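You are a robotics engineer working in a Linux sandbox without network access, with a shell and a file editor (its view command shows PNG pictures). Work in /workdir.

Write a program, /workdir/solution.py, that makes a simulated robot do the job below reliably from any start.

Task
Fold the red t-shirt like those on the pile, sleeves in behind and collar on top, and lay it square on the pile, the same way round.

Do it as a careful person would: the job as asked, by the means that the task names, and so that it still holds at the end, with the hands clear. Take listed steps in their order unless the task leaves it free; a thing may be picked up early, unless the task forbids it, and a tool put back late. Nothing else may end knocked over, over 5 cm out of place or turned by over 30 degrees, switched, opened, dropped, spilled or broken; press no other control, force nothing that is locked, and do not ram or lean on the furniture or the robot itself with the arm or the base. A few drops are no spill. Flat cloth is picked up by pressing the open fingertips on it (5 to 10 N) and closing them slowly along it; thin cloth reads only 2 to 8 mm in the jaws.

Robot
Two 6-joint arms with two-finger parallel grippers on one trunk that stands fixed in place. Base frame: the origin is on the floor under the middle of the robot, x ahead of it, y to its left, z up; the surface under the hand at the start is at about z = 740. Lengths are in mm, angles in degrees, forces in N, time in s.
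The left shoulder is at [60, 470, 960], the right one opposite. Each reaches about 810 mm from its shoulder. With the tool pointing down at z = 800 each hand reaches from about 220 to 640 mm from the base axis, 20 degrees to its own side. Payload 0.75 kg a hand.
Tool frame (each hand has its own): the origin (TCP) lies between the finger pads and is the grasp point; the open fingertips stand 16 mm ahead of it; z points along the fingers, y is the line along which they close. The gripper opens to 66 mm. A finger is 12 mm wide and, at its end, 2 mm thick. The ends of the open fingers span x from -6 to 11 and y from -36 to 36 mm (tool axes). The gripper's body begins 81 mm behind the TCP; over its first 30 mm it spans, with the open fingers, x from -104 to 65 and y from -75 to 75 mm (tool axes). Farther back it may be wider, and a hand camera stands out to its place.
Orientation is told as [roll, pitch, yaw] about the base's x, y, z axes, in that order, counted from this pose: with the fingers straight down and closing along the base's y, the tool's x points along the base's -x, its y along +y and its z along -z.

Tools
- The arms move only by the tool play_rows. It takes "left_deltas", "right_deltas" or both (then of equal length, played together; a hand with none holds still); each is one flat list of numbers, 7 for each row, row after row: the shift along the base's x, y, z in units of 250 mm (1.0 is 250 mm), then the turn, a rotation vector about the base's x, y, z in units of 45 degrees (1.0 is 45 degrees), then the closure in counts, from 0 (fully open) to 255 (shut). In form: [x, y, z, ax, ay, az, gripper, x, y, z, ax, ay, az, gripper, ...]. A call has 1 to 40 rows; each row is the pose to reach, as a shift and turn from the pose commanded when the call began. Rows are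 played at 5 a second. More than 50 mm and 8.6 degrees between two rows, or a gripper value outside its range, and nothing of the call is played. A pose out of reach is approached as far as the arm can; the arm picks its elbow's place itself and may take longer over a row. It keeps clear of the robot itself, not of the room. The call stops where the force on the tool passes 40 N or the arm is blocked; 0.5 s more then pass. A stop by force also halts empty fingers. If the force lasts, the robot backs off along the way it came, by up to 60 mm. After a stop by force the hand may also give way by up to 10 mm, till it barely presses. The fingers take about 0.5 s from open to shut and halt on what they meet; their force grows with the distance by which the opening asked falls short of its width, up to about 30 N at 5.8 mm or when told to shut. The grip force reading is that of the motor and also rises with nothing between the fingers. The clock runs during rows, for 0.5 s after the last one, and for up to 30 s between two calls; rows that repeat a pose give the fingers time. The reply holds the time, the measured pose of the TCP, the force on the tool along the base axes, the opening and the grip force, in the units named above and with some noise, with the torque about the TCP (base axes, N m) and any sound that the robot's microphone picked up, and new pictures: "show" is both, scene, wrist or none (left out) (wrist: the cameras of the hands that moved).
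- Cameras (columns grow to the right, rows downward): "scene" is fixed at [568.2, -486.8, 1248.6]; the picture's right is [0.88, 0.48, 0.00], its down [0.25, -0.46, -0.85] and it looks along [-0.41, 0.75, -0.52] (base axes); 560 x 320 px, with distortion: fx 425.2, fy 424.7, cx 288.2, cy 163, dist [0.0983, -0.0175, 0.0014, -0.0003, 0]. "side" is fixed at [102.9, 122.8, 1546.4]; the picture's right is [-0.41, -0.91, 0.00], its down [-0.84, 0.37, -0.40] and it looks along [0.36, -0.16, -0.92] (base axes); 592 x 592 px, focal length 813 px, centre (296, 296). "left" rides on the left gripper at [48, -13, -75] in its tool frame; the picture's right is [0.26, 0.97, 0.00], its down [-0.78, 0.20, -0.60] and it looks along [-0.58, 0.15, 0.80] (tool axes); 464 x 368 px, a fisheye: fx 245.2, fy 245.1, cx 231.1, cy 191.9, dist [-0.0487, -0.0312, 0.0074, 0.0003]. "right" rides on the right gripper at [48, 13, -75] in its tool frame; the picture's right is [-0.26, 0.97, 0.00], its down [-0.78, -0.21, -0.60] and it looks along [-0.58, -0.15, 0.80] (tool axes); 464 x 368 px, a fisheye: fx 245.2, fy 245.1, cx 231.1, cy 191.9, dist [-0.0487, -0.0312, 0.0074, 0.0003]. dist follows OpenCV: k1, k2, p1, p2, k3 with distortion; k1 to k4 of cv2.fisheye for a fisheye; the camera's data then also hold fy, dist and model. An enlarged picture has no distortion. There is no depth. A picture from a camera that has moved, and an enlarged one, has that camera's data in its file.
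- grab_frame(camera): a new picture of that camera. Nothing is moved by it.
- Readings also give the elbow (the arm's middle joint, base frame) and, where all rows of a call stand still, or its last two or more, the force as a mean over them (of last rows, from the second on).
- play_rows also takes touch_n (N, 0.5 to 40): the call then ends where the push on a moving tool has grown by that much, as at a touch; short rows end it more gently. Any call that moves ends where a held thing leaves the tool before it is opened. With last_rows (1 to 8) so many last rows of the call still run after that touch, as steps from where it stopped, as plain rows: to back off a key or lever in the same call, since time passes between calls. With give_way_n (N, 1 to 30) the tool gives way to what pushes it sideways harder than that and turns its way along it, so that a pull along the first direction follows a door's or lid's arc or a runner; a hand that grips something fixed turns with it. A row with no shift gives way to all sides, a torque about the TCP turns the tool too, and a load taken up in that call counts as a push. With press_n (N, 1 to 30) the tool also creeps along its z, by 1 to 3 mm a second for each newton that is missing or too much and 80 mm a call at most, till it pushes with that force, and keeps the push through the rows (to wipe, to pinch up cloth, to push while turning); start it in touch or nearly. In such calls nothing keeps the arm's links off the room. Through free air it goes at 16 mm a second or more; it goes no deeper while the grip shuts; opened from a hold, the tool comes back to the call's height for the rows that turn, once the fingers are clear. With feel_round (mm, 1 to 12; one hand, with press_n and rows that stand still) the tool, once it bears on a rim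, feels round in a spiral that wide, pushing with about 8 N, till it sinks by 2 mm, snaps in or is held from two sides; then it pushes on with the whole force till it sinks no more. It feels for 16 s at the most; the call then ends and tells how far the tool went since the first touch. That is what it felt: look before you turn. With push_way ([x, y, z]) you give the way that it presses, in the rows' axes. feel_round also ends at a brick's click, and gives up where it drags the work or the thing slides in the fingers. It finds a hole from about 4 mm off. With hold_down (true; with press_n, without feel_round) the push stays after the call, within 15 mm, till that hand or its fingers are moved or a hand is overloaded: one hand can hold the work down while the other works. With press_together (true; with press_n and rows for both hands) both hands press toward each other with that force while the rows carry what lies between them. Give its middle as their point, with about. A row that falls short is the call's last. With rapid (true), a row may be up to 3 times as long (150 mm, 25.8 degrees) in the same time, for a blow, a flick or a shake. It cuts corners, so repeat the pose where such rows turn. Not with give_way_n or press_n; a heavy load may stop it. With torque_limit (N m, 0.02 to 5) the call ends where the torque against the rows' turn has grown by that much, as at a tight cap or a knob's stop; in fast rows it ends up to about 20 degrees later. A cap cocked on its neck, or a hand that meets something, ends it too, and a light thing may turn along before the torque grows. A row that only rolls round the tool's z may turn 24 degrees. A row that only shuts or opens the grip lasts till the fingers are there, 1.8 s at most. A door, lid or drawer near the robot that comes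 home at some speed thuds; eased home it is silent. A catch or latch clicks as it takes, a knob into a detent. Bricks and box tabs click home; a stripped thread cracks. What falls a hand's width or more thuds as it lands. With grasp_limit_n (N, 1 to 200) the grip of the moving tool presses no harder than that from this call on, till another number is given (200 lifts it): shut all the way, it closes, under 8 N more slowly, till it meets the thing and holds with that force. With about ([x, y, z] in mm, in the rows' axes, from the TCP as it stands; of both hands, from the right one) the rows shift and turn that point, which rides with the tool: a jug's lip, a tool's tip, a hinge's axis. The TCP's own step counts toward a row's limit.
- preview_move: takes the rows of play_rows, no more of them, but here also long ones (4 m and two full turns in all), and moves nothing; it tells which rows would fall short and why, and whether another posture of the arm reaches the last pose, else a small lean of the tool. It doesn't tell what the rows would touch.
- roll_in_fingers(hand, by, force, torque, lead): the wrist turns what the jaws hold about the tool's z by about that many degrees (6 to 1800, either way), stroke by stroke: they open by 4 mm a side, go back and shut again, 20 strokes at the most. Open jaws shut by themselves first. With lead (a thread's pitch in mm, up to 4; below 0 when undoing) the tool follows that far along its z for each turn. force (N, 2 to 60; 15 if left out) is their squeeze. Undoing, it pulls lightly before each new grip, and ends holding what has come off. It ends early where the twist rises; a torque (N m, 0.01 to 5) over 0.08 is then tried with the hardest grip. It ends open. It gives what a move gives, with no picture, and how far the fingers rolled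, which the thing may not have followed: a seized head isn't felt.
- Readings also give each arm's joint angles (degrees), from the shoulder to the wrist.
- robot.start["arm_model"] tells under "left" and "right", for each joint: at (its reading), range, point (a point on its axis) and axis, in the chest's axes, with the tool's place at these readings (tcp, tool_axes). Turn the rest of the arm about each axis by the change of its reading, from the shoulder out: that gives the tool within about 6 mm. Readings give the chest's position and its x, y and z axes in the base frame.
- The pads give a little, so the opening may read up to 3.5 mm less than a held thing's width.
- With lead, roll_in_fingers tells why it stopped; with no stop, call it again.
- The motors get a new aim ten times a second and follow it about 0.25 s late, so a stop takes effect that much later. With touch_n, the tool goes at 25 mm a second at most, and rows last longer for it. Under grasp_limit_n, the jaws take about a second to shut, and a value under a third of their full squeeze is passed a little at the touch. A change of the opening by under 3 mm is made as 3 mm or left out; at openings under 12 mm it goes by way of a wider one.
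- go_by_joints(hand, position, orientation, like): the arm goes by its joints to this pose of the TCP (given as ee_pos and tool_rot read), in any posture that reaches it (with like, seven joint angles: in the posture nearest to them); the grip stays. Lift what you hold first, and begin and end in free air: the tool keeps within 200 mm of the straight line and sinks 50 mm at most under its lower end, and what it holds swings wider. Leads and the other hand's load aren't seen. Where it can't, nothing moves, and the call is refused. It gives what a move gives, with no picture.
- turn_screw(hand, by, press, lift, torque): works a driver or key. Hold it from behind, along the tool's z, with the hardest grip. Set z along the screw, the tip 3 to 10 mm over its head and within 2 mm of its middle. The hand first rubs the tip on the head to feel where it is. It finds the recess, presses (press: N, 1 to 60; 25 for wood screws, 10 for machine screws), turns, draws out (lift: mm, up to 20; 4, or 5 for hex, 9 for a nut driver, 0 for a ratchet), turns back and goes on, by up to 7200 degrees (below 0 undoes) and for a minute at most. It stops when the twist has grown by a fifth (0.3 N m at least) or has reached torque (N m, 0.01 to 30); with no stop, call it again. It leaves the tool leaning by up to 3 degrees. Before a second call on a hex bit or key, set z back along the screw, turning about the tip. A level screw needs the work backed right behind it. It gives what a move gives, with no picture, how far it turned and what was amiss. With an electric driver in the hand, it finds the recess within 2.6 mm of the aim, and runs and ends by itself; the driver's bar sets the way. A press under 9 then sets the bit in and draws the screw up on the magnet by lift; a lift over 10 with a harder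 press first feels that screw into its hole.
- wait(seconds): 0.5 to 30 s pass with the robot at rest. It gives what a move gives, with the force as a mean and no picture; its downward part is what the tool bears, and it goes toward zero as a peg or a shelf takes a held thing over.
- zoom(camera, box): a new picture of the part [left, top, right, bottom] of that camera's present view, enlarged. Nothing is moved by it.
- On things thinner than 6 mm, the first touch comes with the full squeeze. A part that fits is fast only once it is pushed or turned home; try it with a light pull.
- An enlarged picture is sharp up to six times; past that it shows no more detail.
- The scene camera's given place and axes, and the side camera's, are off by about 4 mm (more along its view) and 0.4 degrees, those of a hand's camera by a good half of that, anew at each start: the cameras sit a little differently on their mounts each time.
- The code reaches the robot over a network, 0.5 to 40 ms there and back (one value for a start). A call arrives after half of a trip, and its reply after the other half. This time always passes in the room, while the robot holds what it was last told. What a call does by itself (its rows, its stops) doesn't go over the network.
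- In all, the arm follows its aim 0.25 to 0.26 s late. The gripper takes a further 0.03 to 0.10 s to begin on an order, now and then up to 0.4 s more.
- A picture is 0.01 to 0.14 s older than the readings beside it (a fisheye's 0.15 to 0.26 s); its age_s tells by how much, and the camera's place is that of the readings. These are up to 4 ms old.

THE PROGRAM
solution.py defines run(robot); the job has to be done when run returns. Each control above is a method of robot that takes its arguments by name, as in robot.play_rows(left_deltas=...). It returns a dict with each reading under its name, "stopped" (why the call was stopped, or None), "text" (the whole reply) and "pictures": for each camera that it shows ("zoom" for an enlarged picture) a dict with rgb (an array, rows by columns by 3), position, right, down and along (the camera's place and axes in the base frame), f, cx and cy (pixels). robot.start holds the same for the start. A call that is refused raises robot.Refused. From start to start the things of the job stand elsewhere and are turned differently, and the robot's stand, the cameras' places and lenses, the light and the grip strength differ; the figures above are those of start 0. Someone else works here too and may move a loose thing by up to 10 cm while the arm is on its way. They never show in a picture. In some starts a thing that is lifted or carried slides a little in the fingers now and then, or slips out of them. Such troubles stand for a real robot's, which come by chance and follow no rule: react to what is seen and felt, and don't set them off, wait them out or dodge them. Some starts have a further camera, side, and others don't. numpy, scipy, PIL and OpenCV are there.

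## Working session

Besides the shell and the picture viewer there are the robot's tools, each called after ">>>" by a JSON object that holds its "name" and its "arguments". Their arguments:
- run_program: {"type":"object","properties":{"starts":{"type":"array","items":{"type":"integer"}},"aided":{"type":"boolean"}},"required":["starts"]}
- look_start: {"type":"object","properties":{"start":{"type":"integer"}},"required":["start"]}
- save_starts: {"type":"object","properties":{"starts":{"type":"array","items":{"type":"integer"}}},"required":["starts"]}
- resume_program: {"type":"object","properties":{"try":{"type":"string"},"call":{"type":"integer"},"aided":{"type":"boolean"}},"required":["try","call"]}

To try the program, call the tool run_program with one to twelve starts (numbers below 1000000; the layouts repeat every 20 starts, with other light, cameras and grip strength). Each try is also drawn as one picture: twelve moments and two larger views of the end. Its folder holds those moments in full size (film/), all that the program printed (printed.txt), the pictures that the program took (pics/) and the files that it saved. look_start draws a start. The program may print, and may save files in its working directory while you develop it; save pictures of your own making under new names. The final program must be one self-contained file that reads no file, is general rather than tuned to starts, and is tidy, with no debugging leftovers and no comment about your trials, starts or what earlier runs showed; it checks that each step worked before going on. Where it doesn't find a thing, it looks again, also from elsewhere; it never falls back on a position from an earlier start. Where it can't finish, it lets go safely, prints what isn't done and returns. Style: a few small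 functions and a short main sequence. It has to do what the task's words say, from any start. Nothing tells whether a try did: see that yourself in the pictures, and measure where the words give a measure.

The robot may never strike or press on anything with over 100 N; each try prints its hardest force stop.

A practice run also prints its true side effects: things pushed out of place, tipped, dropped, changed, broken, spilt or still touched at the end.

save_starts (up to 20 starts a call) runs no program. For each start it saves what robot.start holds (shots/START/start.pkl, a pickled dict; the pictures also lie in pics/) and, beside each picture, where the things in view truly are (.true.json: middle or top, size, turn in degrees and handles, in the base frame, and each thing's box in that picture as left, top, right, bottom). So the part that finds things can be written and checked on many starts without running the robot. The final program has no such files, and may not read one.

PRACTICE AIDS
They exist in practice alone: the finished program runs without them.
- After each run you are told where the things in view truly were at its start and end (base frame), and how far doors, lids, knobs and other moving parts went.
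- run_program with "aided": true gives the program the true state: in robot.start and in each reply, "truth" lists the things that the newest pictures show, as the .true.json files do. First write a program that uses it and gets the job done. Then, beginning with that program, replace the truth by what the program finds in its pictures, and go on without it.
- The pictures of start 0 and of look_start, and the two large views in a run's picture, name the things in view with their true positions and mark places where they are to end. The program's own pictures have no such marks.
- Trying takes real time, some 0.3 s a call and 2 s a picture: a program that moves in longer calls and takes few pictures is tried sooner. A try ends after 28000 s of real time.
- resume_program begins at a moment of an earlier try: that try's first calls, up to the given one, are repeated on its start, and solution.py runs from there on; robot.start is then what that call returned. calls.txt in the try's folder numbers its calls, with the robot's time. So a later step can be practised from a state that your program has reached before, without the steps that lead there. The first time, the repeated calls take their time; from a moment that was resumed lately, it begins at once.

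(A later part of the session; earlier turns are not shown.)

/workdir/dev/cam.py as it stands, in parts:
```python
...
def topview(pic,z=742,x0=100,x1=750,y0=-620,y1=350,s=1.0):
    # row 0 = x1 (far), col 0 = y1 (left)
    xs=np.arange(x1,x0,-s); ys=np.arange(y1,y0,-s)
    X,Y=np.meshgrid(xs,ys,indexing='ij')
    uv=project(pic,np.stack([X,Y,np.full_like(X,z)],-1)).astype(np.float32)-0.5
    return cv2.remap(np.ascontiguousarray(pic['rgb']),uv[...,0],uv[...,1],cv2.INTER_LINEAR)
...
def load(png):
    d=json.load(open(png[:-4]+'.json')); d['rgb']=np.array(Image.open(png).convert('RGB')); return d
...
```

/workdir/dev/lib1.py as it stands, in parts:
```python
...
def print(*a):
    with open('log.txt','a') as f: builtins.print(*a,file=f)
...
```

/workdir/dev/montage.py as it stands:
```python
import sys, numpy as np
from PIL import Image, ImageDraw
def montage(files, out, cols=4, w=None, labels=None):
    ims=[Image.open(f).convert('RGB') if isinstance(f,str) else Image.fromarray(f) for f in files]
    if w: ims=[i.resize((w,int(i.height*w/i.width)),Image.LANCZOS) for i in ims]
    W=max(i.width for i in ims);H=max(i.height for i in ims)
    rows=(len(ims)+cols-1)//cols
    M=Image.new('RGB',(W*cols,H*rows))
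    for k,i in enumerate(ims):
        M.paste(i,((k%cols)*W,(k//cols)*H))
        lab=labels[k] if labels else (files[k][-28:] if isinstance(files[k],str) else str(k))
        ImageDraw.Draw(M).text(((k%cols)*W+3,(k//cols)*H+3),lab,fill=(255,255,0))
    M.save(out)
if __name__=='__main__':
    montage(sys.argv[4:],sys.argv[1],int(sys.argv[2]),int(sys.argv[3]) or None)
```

>>> {"name": "run_program", "arguments": {"starts": [19,59,119,139,39,1,11,13,17,29,24,14], "aided": true}}

```text
start 19: the program ran to its end; ended at 127 s after 94 calls; force stops 0; side effects: none; picture: runs/009_start19/film.png
truly, at the start (base frame, mm): red t-shirt middle [421.0, 0.0, 742.0], its own corners (two of the hem, then the upper outer ends) [[189.0, -167.0, 742.0], [190.0, 166.0, 742.0], [536.0, 252.0, 743.0], [536.0, -253.0, 743.0]], the middle of its top edge [624.0, 0.0, 742.0], 100% lying open; folded red t-shirt middle [374.0, -435.0, 792.0], turned -108.0 degrees; folded red t-shirt middle [379.0, -434.0, 771.0], turned -107.0 degrees; folded red t-shirt middle [372.0, -437.0, 750.0], turned -110.0 degrees
truly, at the end (base frame, mm): red t-shirt middle [368.0, -428.0, 817.0], its own corners (two of the hem, then the upper outer ends) [[477.0, -366.0, 811.0], [417.0, -476.0, 809.0], [424.0, -381.0, 803.0], [370.0, -477.0, 825.0]], the middle of its top edge [427.0, -493.0, 829.0], 26% lying open; folded red t-shirt middle [374.0, -435.0, 792.0], turned -108.0 degrees; folded red t-shirt middle [379.0, -434.0, 771.0], turned -107.0 degrees; folded red t-shirt middle [372.0, -437.0, 750.0], turned -110.0 degrees

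start 59: the program ran to its end; ended at 62 s after 57 calls; force stops 0; side effects: give tee is still touched; picture: runs/009_start59/film.png
truly, at the start (base frame, mm): red t-shirt middle [421.0, 0.0, 742.0], its own corners (two of the hem, then the upper outer ends) [[189.0, -167.0, 742.0], [190.0, 166.0, 742.0], [536.0, 252.0, 743.0], [536.0, -253.0, 743.0]], the middle of its top edge [624.0, 0.0, 742.0], 100% lying open; folded red t-shirt middle [374.0, -435.0, 792.0], turned -108.0 degrees; folded red t-shirt middle [379.0, -434.0, 771.0], turned -107.0 degrees; folded red t-shirt middle [372.0, -437.0, 750.0], turned -110.0 degrees
truly, at the end (base frame, mm): red t-shirt middle [450.0, -64.0, 745.0], its own corners (two of the hem, then the upper outer ends) [[235.0, -158.0, 752.0], [213.0, 52.0, 746.0], [545.0, 162.0, 751.0], [570.0, -56.0, 752.0]], the middle of its top edge [648.0, -71.0, 742.0], 79% lying open
ABORT pinch

start 119: the program ran to its end; ended at 127 s after 106 calls; force stops 0; side effects: none; picture: runs/009_start119/film.png
truly, at the start (base frame, mm): red t-shirt middle [421.0, 0.0, 742.0], its own corners (two of the hem, then the upper outer ends) [[189.0, -167.0, 742.0], [190.0, 166.0, 742.0], [536.0, 252.0, 743.0], [536.0, -253.0, 743.0]], the middle of its top edge [624.0, 0.0, 742.0], 100% lying open; folded red t-shirt middle [374.0, -435.0, 792.0], turned -108.0 degrees; folded red t-shirt middle [379.0, -434.0, 771.0], turned -107.0 degrees; folded red t-shirt middle [372.0, -437.0, 750.0], turned -110.0 degrees
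truly, at the end (base frame, mm): red t-shirt middle [366.0, -427.0, 819.0], its own corners (two of the hem, then the upper outer ends) [[463.0, -374.0, 814.0], [402.0, -480.0, 810.0], [414.0, -375.0, 804.0], [368.0, -481.0, 821.0]], the middle of its top edge [425.0, -509.0, 842.0], 26% lying open; folded red t-shirt middle [374.0, -435.0, 792.0], turned -108.0 degrees; folded red t-shirt middle [379.0, -434.0, 771.0], turned -107.0 degrees; folded red t-shirt middle [372.0, -437.0, 750.0], turned -110.0 degrees

start 139: the program ran to its end; ended at 142 s after 100 calls; force stops 0; side effects: none; picture: runs/009_start139/film.png
truly, at the start (base frame, mm): red t-shirt middle [421.0, 0.0, 742.0], its own corners (two of the hem, then the upper outer ends) [[189.0, -167.0, 742.0], [190.0, 166.0, 742.0], [536.0, 252.0, 743.0], [536.0, -253.0, 743.0]], the middle of its top edge [624.0, 0.0, 742.0], 100% lying open; folded red t-shirt middle [374.0, -435.0, 792.0], turned -108.0 degrees; folded red t-shirt middle [379.0, -434.0, 771.0], turned -107.0 degrees; folded red t-shirt middle [372.0, -437.0, 750.0], turned -110.0 degrees
truly, at the end (base frame, mm): red t-shirt middle [397.0, -441.0, 822.0], its own corners (two of the hem, then the upper outer ends) [[416.0, -402.0, 810.0], [412.0, -495.0, 804.0], [430.0, -450.0, 803.0], [504.0, -517.0, 769.0]], the middle of its top edge [410.0, -452.0, 811.0], 26% lying open; folded red t-shirt middle [374.0, -435.0, 792.0], turned -108.0 degrees; folded red t-shirt middle [379.0, -434.0, 771.0], turned -107.0 degrees; folded red t-shirt middle [372.0, -437.0, 750.0], turned -110.0 degrees

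start 39: the program ran to its end; ended at 125 s after 94 calls; force stops 0; side effects: none; picture: runs/009_start39/film.png
truly, at the start (base frame, mm): red t-shirt middle [421.0, 0.0, 742.0], its own corners (two of the hem, then the upper outer ends) [[189.0, -167.0, 742.0], [190.0, 166.0, 742.0], [536.0, 252.0, 743.0], [536.0, -253.0, 743.0]], the middle of its top edge [624.0, 0.0, 742.0], 100% lying open; folded red t-shirt middle [374.0, -435.0, 792.0], turned -108.0 degrees; folded red t-shirt middle [379.0, -434.0, 771.0], turned -107.0 degrees; folded red t-shirt middle [372.0, -437.0, 750.0], turned -110.0 degrees
truly, at the end (base frame, mm): red t-shirt middle [388.0, -441.0, 823.0], its own corners (two of the hem, then the upper outer ends) [[448.0, -388.0, 804.0], [397.0, -516.0, 819.0], [427.0, -452.0, 803.0], [436.0, -498.0, 812.0]], the middle of its top edge [466.0, -464.0, 805.0], 26% lying open; folded red t-shirt middle [374.0, -435.0, 792.0], turned -108.0 degrees; folded red t-shirt middle [379.0, -434.0, 771.0], turned -107.0 degrees; folded red t-shirt middle [372.0, -437.0, 750.0], turned -110.0 degrees

start 1: the program ran to its end; ended at 132 s after 94 calls; force stops 0; side effects: none; picture: runs/009_start1/film.png
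truly, at the start (base frame, mm): red t-shirt middle [421.0, 0.0, 742.0], its own corners (two of the hem, then the upper outer ends) [[189.0, -167.0, 742.0], [190.0, 166.0, 742.0], [536.0, 252.0, 743.0], [536.0, -253.0, 743.0]], the middle of its top edge [624.0, 0.0, 742.0], 100% lying open; folded red t-shirt middle [376.0, -444.0, 792.0], turned -85.0 degrees; folded red t-shirt middle [383.0, -434.0, 771.0], turned -84.0 degrees; folded red t-shirt middle [378.0, -443.0, 750.0], turned -86.0 degrees
truly, at the end (base frame, mm): red t-shirt middle [367.0, -434.0, 820.0], its own corners (two of the hem, then the upper outer ends) [[435.0, -366.0, 811.0], [428.0, -477.0, 818.0], [419.0, -363.0, 804.0], [376.0, -469.0, 837.0]], the middle of its top edge [438.0, -489.0, 844.0], 24% lying open; folded red t-shirt middle [376.0, -444.0, 792.0], turned -85.0 degrees; folded red t-shirt middle [383.0, -434.0, 771.0], turned -84.0 degrees; folded red t-shirt middle [378.0, -443.0, 750.0], turned -86.0 degrees

start 11: the program ran to its end; ended at 129 s after 100 calls; force stops 2, the hardest at 40 N; side effects: none; picture: runs/009_start11/film.png
truly, at the start (base frame, mm): red t-shirt middle [421.0, 0.0, 742.0], its own corners (two of the hem, then the upper outer ends) [[190.0, -167.0, 742.0], [190.0, 166.0, 742.0], [536.0, 252.0, 743.0], [536.0, -252.0, 743.0]], the middle of its top edge [624.0, 0.0, 742.0], 100% lying open; folded red t-shirt middle [404.0, -440.0, 792.0], turned -63.0 degrees; folded red t-shirt middle [406.0, -437.0, 771.0], turned -62.0 degrees; folded red t-shirt middle [405.0, -446.0, 750.0], turned -64.0 degrees
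truly, at the end (base frame, mm): red t-shirt middle [423.0, -429.0, 817.0], its own corners (two of the hem, then the upper outer ends) [[442.0, -359.0, 809.0], [520.0, -441.0, 815.0], [524.0, -368.0, 758.0], [453.0, -430.0, 819.0]], the middle of its top edge [526.0, -436.0, 817.0], 26% lying open; folded red t-shirt middle [404.0, -440.0, 792.0], turned -63.0 degrees; folded red t-shirt middle [406.0, -437.0, 771.0], turned -62.0 degrees; folded red t-shirt middle [405.0, -446.0, 750.0], turned -64.0 degrees

start 13: the program ran to its end; ended at 129 s after 94 calls; force stops 0; side effects: none; picture: runs/009_start13/film.png
truly, at the start (base frame, mm): red t-shirt middle [421.0, 0.0, 742.0], its own corners (two of the hem, then the upper outer ends) [[189.0, -167.0, 742.0], [190.0, 166.0, 742.0], [536.0, 252.0, 743.0], [536.0, -253.0, 743.0]], the middle of its top edge [624.0, 0.0, 742.0], 100% lying open; folded red t-shirt middle [386.0, -448.0, 792.0], turned -65.0 degrees; folded red t-shirt middle [389.0, -445.0, 771.0], turned -64.0 degrees; folded red t-shirt middle [387.0, -453.0, 750.0], turned -66.0 degrees
truly, at the end (base frame, mm): red t-shirt middle [384.0, -435.0, 819.0], its own corners (two of the hem, then the upper outer ends) [[402.0, -375.0, 807.0], [477.0, -474.0, 817.0], [494.0, -364.0, 781.0], [415.0, -465.0, 829.0]], the middle of its top edge [497.0, -421.0, 815.0], 27% lying open; folded red t-shirt middle [386.0, -448.0, 792.0], turned -65.0 degrees; folded red t-shirt middle [389.0, -445.0, 771.0], turned -64.0 degrees; folded red t-shirt middle [387.0, -453.0, 750.0], turned -66.0 degrees

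start 17: the program ran to its end; ended at 131 s after 94 calls; force stops 0; side effects: none; picture: runs/009_start17/film.png
truly, at the start (base frame, mm): red t-shirt middle [421.0, 0.0, 742.0], its own corners (two of the hem, then the upper outer ends) [[189.0, -167.0, 742.0], [190.0, 166.0, 742.0], [536.0, 252.0, 743.0], [536.0, -253.0, 743.0]], the middle of its top edge [624.0, 0.0, 742.0], 100% lying open; folded red t-shirt middle [462.0, -462.0, 792.0], turned -107.0 degrees; folded red t-shirt middle [467.0, -461.0, 771.0], turned -106.0 degrees; folded red t-shirt middle [460.0, -464.0, 750.0], turned -109.0 degrees
truly, at the end (base frame, mm): red t-shirt middle [448.0, -446.0, 818.0], its own corners (two of the hem, then the upper outer ends) [[535.0, -421.0, 813.0], [518.0, -461.0, 809.0], [524.0, -366.0, 780.0], [447.0, -499.0, 820.0]], the middle of its top edge [549.0, -526.0, 806.0], 25% lying open; folded red t-shirt middle [462.0, -461.0, 792.0], turned -107.0 degrees; folded red t-shirt middle [467.0, -461.0, 771.0], turned -106.0 degrees; folded red t-shirt middle [460.0, -464.0, 750.0], turned -109.0 degrees

start 29: the program ran to its end; ended at 126 s after 91 calls; force stops 0; side effects: none; picture: runs/009_start29/film.png
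truly, at the start (base frame, mm): red t-shirt middle [421.0, 0.0, 742.0], its own corners (two of the hem, then the upper outer ends) [[189.0, -167.0, 742.0], [190.0, 166.0, 742.0], [536.0, 252.0, 743.0], [536.0, -253.0, 743.0]], the middle of its top edge [624.0, 0.0, 742.0], 100% lying open; folded red t-shirt middle [342.0, -442.0, 792.0], turned -74.0 degrees; folded red t-shirt middle [347.0, -434.0, 771.0], turned -73.0 degrees; folded red t-shirt middle [344.0, -439.0, 750.0], turned -76.0 degrees
truly, at the end (base frame, mm): red t-shirt middle [364.0, -434.0, 823.0], its own corners (two of the hem, then the upper outer ends) [[396.0, -345.0, 804.0], [409.0, -463.0, 804.0], [499.0, -452.0, 784.0], [404.0, -435.0, 803.0]], the middle of its top edge [443.0, -393.0, 804.0], 27% lying open; folded red t-shirt middle [342.0, -442.0, 792.0], turned -74.0 degrees; folded red t-shirt middle [347.0, -434.0, 771.0], turned -73.0 degrees; folded red t-shirt middle [344.0, -439.0, 750.0], turned -76.0 degrees
ABORT release

start 24: the program ran to its end; ended at 131 s after 94 calls; force stops 0; side effects: none; picture: runs/009_start24/film.png
truly, at the start (base frame, mm): red t-shirt middle [421.0, 0.0, 742.0], its own corners (two of the hem, then the upper outer ends) [[189.0, -167.0, 742.0], [190.0, 166.0, 742.0], [536.0, 252.0, 743.0], [536.0, -253.0, 743.0]], the middle of its top edge [624.0, 0.0, 742.0], 100% lying open; folded red t-shirt middle [390.0, -422.0, 792.0], turned -117.0 degrees; folded red t-shirt middle [395.0, -416.0, 771.0], turned -116.0 degrees; folded red t-shirt middle [387.0, -419.0, 750.0], turned -119.0 degrees
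truly, at the end (base frame, mm): red t-shirt middle [392.0, -417.0, 818.0], its own corners (two of the hem, then the upper outer ends) [[471.0, -394.0, 812.0], [441.0, -459.0, 813.0], [481.0, -348.0, 802.0], [382.0, -475.0, 820.0]], the middle of its top edge [449.0, -519.0, 829.0], 25% lying open; folded red t-shirt middle [390.0, -422.0, 792.0], turned -117.0 degrees; folded red t-shirt middle [395.0, -416.0, 771.0], turned -116.0 degrees; folded red t-shirt middle [387.0, -419.0, 750.0], turned -119.0 degrees

start 14: the program ran to its end; ended at 81 s after 65 calls; force stops 0; side effects: none; picture: runs/009_start14/film.png
truly, at the start (base frame, mm): red t-shirt middle [421.0, 0.0, 742.0], its own corners (two of the hem, then the upper outer ends) [[189.0, -167.0, 742.0], [190.0, 166.0, 742.0], [536.0, 252.0, 743.0], [536.0, -253.0, 743.0]], the middle of its top edge [624.0, 0.0, 742.0], 100% lying open; folded red t-shirt middle [442.0, -400.0, 792.0], turned -114.0 degrees; folded red t-shirt middle [447.0, -396.0, 771.0], turned -113.0 degrees; folded red t-shirt middle [439.0, -397.0, 750.0], turned -115.0 degrees
truly, at the end (base frame, mm): red t-shirt middle [478.0, -3.0, 747.0], its own corners (two of the hem, then the upper outer ends) [[261.0, -85.0, 751.0], [264.0, 44.0, 757.0], [602.0, -26.0, 758.0], [564.0, 28.0, 755.0]], the middle of its top edge [671.0, 10.0, 742.0], 56% lying open; folded red t-shirt middle [439.0, -397.0, 750.0], turned -115.0 degrees; folded red t-shirt middle [447.0, -396.0, 771.0], turned -113.0 degrees; folded red t-shirt middle [442.0, -400.0, 792.0], turned -114.0 degrees
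ABORT lower
```

```bash
cd /workdir/dev; cat > stages.py <<'E'
# stages.py run idxs starts : rectified side views (+ final hand view with 'e', 'c' = final scene)
import sys,glob
from cam import *; from montage import montage
run=sys.argv[1]; idx=sys.argv[2].split(','); cols=int(sys.argv[3]); ims=[];L=[]
for st in sys.argv[4:]:
    d=f'/workdir/runs/{run}_start{st}/pics/'; fs=sorted(glob.glob(d+'*_side.png'))
    for i in idx:
        if i=='e':
            f=sorted(glob.glob(d+'*_right.png'))[-1]; p=load(f); c=p['position']; box=dict(x0=c[0]-90,x1=c[0]+290,y0=c[1]-160,y1=c[1]+160,s=1.25)
            ims.append(topview(p,z=815,**box)); L.append(f'{st} end'); continue
        i=int(i)
        if i>=len(fs) or -i>len(fs): continue
        box=dict(x0=180,x1=680,y0=-170,y1=150,s=1.25)
        ims.append(topview(load(fs[i]),z=746,**box)); L.append(f'{st} {fs[i][-12:-9]}')
montage(ims,'/workdir/dev/m1.png',cols,None,L)
E
python3 stages.py 009 5,-1 8 19 59 119 139 39 1 11 13 17 29 24 14; for s in 19 59 119 139 39 1 11 13 17 29 24 14; do echo -n "$s: "; grep -E "^pinch" ../runs/009_start$s/log.txt | awk '{printf "%s%s=%s ", substr($2,1,1),$3,$4}'; echo; done
```

```text
19: r0=2.3 l0=2.3 l0=2.3 r0=3.1 l0=2.7 r0=3.9 r0=6.2 
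59: r0=2.3 l0=2.0 l0=2.3 r0=0.0 r1=0.0 r2=0.0 
119: r0=2.4 l0=2.1 l0=2.4 r0=0.0 r1=0.0 r2=2.1 l0=3.1 r0=7.7 r0=7.7 
139: r0=2.3 l0=2.0 l0=2.3 r0=0.0 r1=2.3 l0=2.7 r0=3.9 r0=5.9 
39: r0=3.1 l0=2.2 l0=3.1 r0=2.4 l0=3.9 r0=3.4 r0=4.0 
1: r0=2.2 l0=2.2 l0=2.2 r0=2.0 l0=3.2 r0=3.2 r0=8.2 
11: r0=2.2 l0=2.2 l0=2.4 r0=2.4 l0=4.6 r0=3.8 r0=0.0 r1=7.8 
13: r0=2.3 l0=2.2 l0=2.5 r0=2.5 l0=3.2 r0=4.1 r0=6.8 
17: r0=2.2 l0=2.4 l0=5.1 r0=2.1 l0=3.3 r0=6.1 r0=6.5 
29: r0=3.1 l0=2.5 l0=3.1 r0=2.2 l0=2.8 r0=3.9 r0=6.7 
24: r0=3.0 l0=2.8 l0=3.1 r0=2.3 l0=3.4 r0=3.1 r0=6.7 
14: r0=6.4 l0=2.0 l0=2.5 r0=2.0 
```

View /workdir/dev/m1.png

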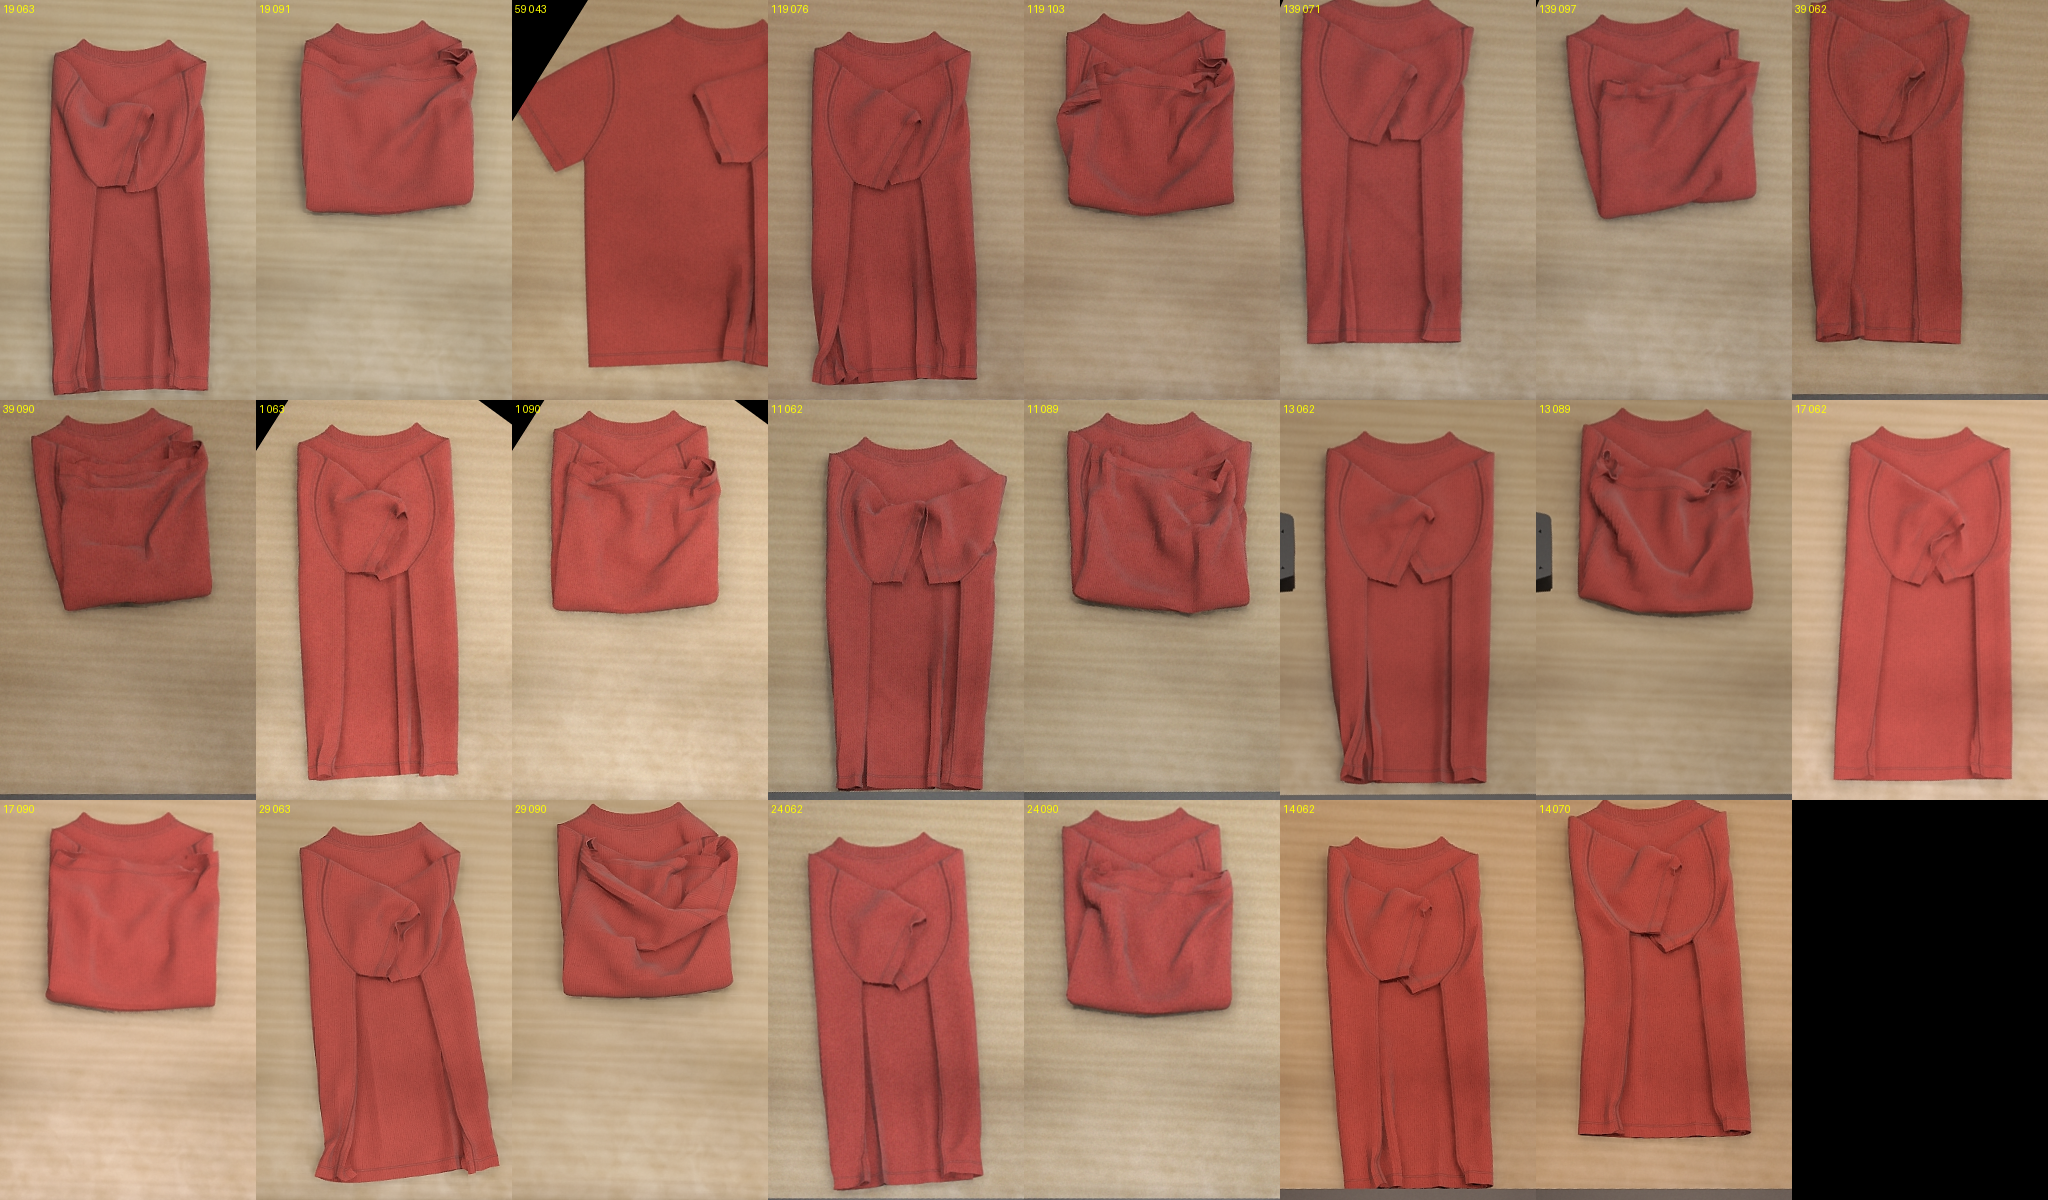

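```bash
cd /workdir/dev; python3 stages.py 009 e 5 19 119 139 39 1 11 13 17 24; cp m1.png m2.png; python3 -c "
from montage import montage
import glob
from PIL import Image; import numpy as np
ims=[];L=[]
for s in (19,1,17,24):
    fs=sorted(glob.glob(f'../runs/009_start{s}/pics/*_scene.png'))
    for f in [fs[-5],fs[-3],fs[-2],fs[-1]]: ims.append(np.array(Image.open(f).convert('RGB'))); L.append(f'{s} {f[-13:-10]}')
montage(ims,'m1.png',4,500,L)"
```

```text
(no output)
```

View /workdir/dev/m2.png

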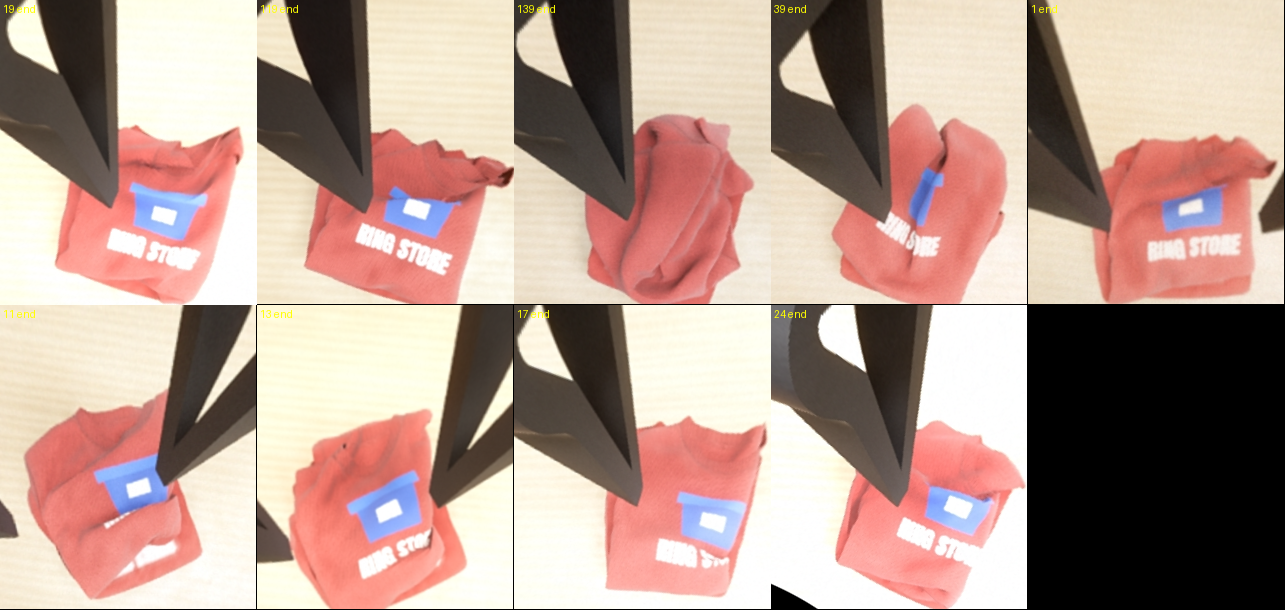

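View /workdir/runs/009_start19/film.png

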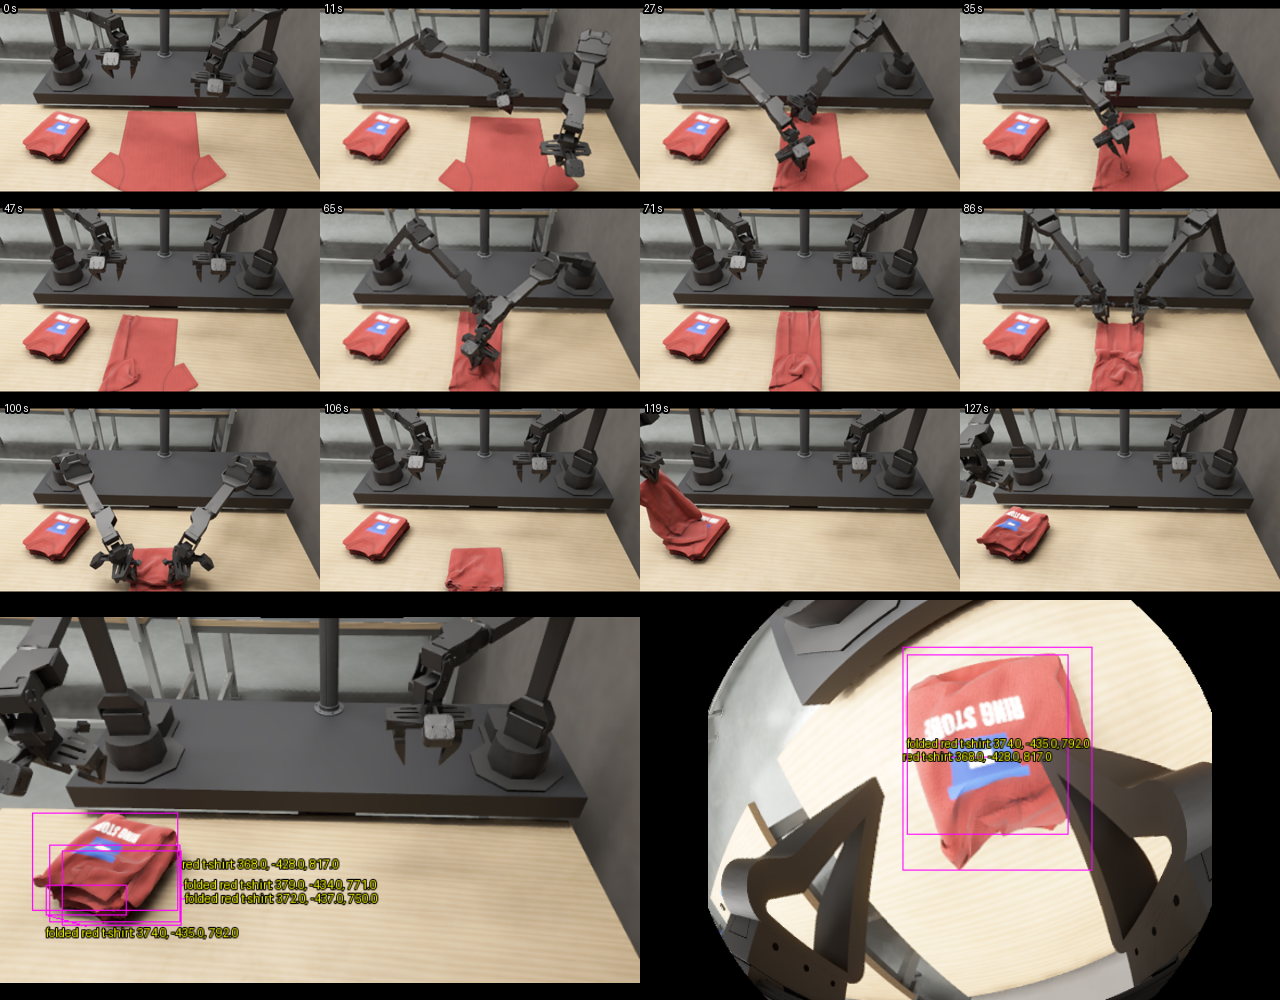

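View /workdir/dev/m1.png

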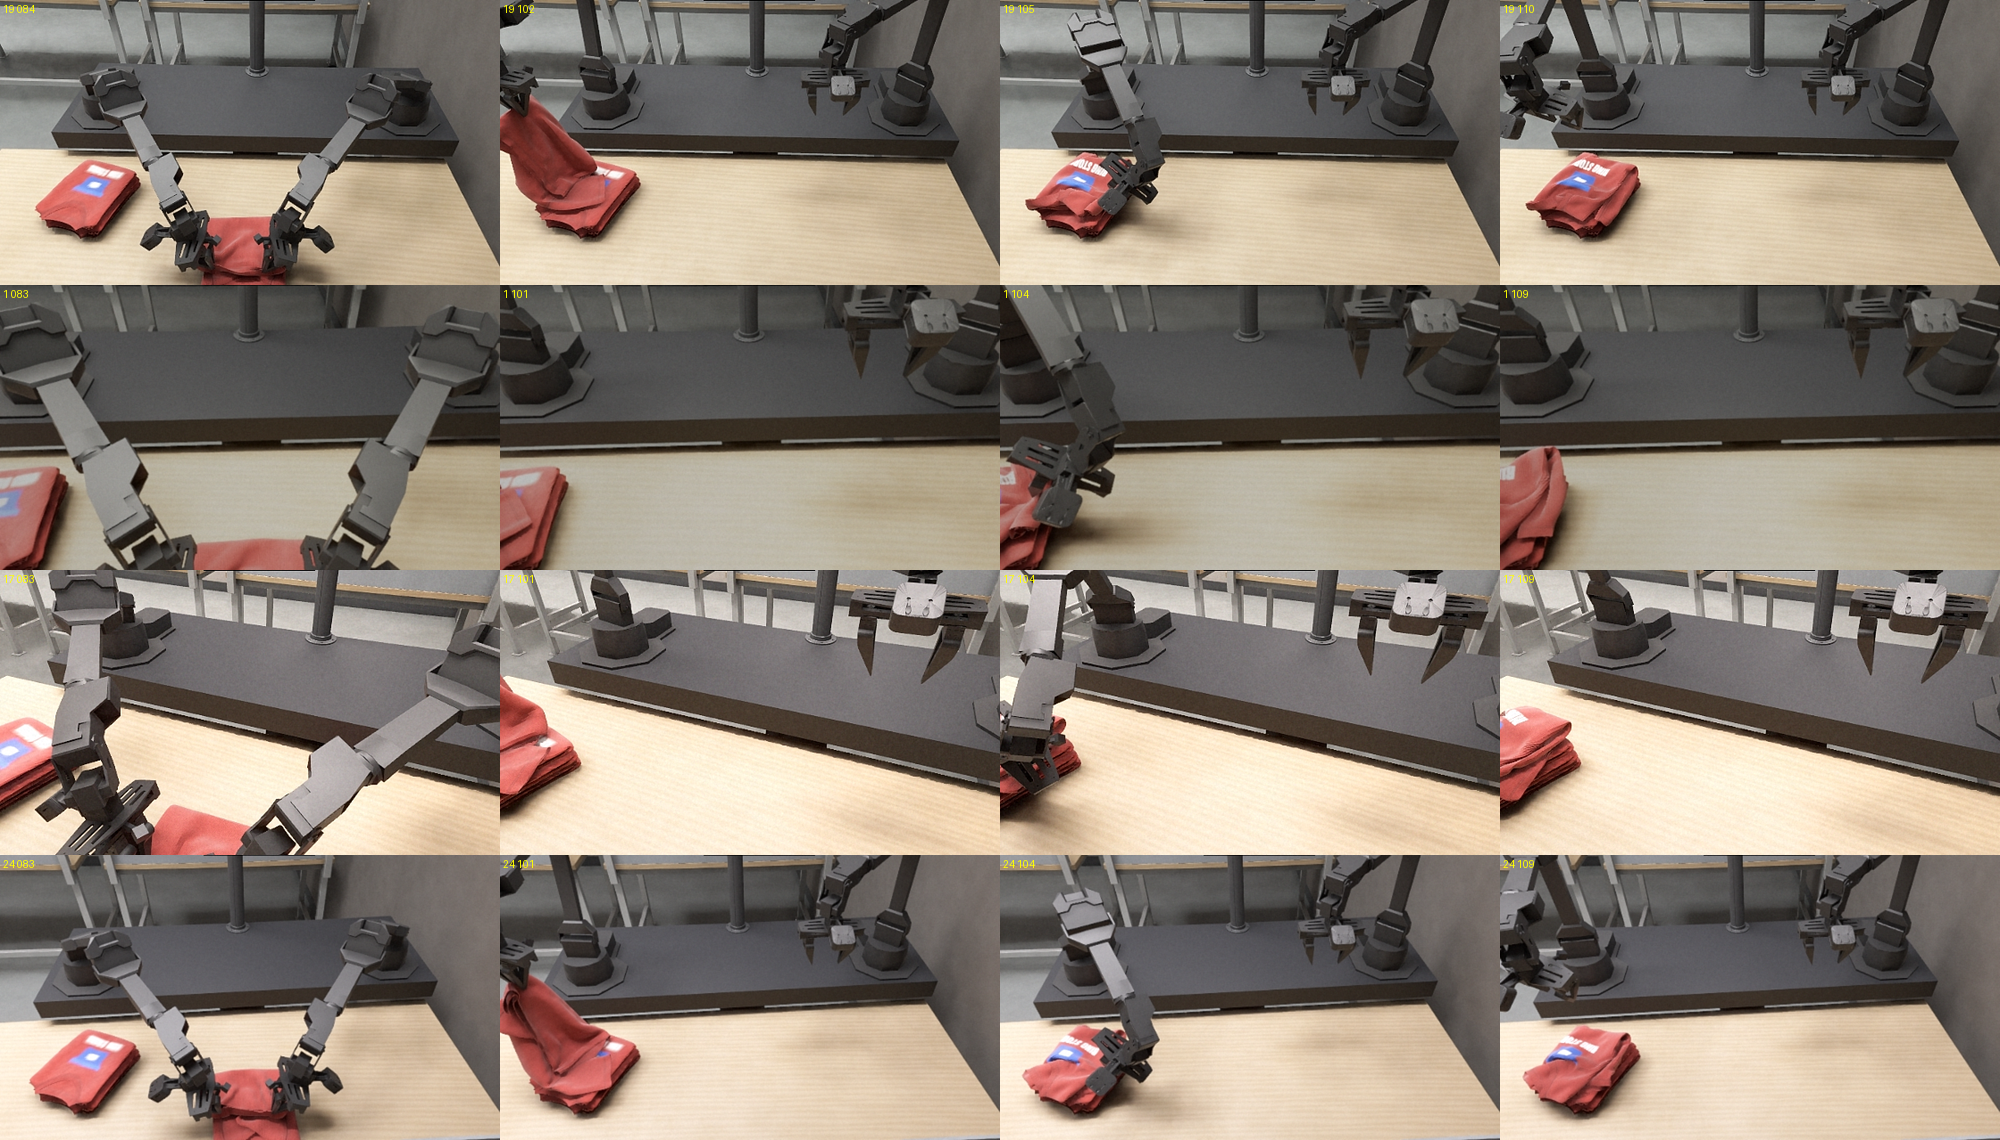

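```bash
cd /workdir/dev; cat > piles.py <<'E'
import json,glob,numpy as np
from cam import *
for i in range(20):
    tr=[t for f in glob.glob(f'/workdir/shots/{i}/pics/*right.true.json') for t in (lambda d: d if isinstance(d,list) else d.get('things',d))(json.load(open(f)))]
    p=max((t for t in tr if t['name'].startswith('folded')),key=lambda t:t['centre'][2]); a=np.radians(p['yaw']+90); c=np.array(p['centre'][:2])
    R=np.array([[np.cos(a),-np.sin(a)],[np.sin(a),np.cos(a)]]); K=np.array([(-115,95),(115,95),(115,-95),(-115,-95)])@R.T+c
    print(i,c,round(np.degrees(a)),'nearleft',K[0].round(),'dL',round(np.linalg.norm(K[0]-(60,470))),'farleft',K[1].round(),'nearright',K[3].round(),{t['name'] for t in tr}-{'red t-shirt','folded red t-shirt'})
print(p)
E
python3 piles.py; ls ../runs/009_start19/film; ls ../runs/009_start17/pics | tail -24 | grep png
```

```text
0 [ 411. -410.] 0 nearleft [ 296. -315.] dL 820 farleft [ 526. -315.] nearright [ 296. -505.] set()
1 [ 376. -444.] 5 nearleft [ 253. -359.] dL 852 farleft [ 482. -339.] nearright [ 270. -549.] set()
2 [ 305. -353.] 1 nearleft [ 188. -260.] dL 741 farleft [ 418. -256.] nearright [ 192. -450.] set()
3 [ 430. -405.] 3 nearleft [ 310. -316.] dL 825 farleft [ 540. -304.] nearright [ 320. -506.] set()
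4 [ 390. -422.] -27 nearleft [ 331. -285.] dL 802 farleft [ 536. -390.] nearright [ 244. -454.] set()
5 [ 390. -401.] -8 nearleft [ 289. -291.] dL 795 farleft [ 517. -323.] nearright [ 263. -479.] set()
6 [ 348. -373.] -6 nearleft [ 244. -266.] dL 759 farleft [ 472. -291.] nearright [ 224. -455.] set()
7 [ 404. -438.] -18 nearleft [ 324. -312.] dL 825 farleft [ 543. -383.] nearright [ 265. -493.] set()
8 [ 355. -356.] -8 nearleft [ 254. -246.] dL 742 farleft [ 482. -278.] nearright [ 228. -434.] set()
9 [ 342. -442.] 16 nearleft [ 205. -382.] dL 865 farleft [ 426. -319.] nearright [ 258. -565.] set()
10 [ 383. -409.] -30 nearleft [ 331. -269.] dL 787 farleft [ 530. -384.] nearright [ 236. -434.] set()
11 [ 404. -440.] 27 nearleft [ 258. -408.] dL 900 farleft [ 463. -303.] nearright [ 345. -577.] set()
00_0s.png
01_11s.png
02_27s.png
03_35s.png
04_47s.png
05_65s.png
06_71s.png
07_86s.png
08_100s.png
09_106s.png
10_119s.png
11_127s.png
087_left.png
088_right.png
089_scene.png
090_side.png
092_right.png
098_right.png
101_scene.png
102_right.png
104_scene.png
105_right.png
108_right.png
109_scene.pngTraceback (most recent call last):
  File "/workdir/dev/piles.py", line 5, in <module>
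    p=max((t for t in tr if t['name'].startswith('folded')),key=lambda t:t['centre'][2]); a=np.radians(p['yaw']+90); c=np.array(p['centre'][:2])
ValueError: max() iterable argument is empty
```

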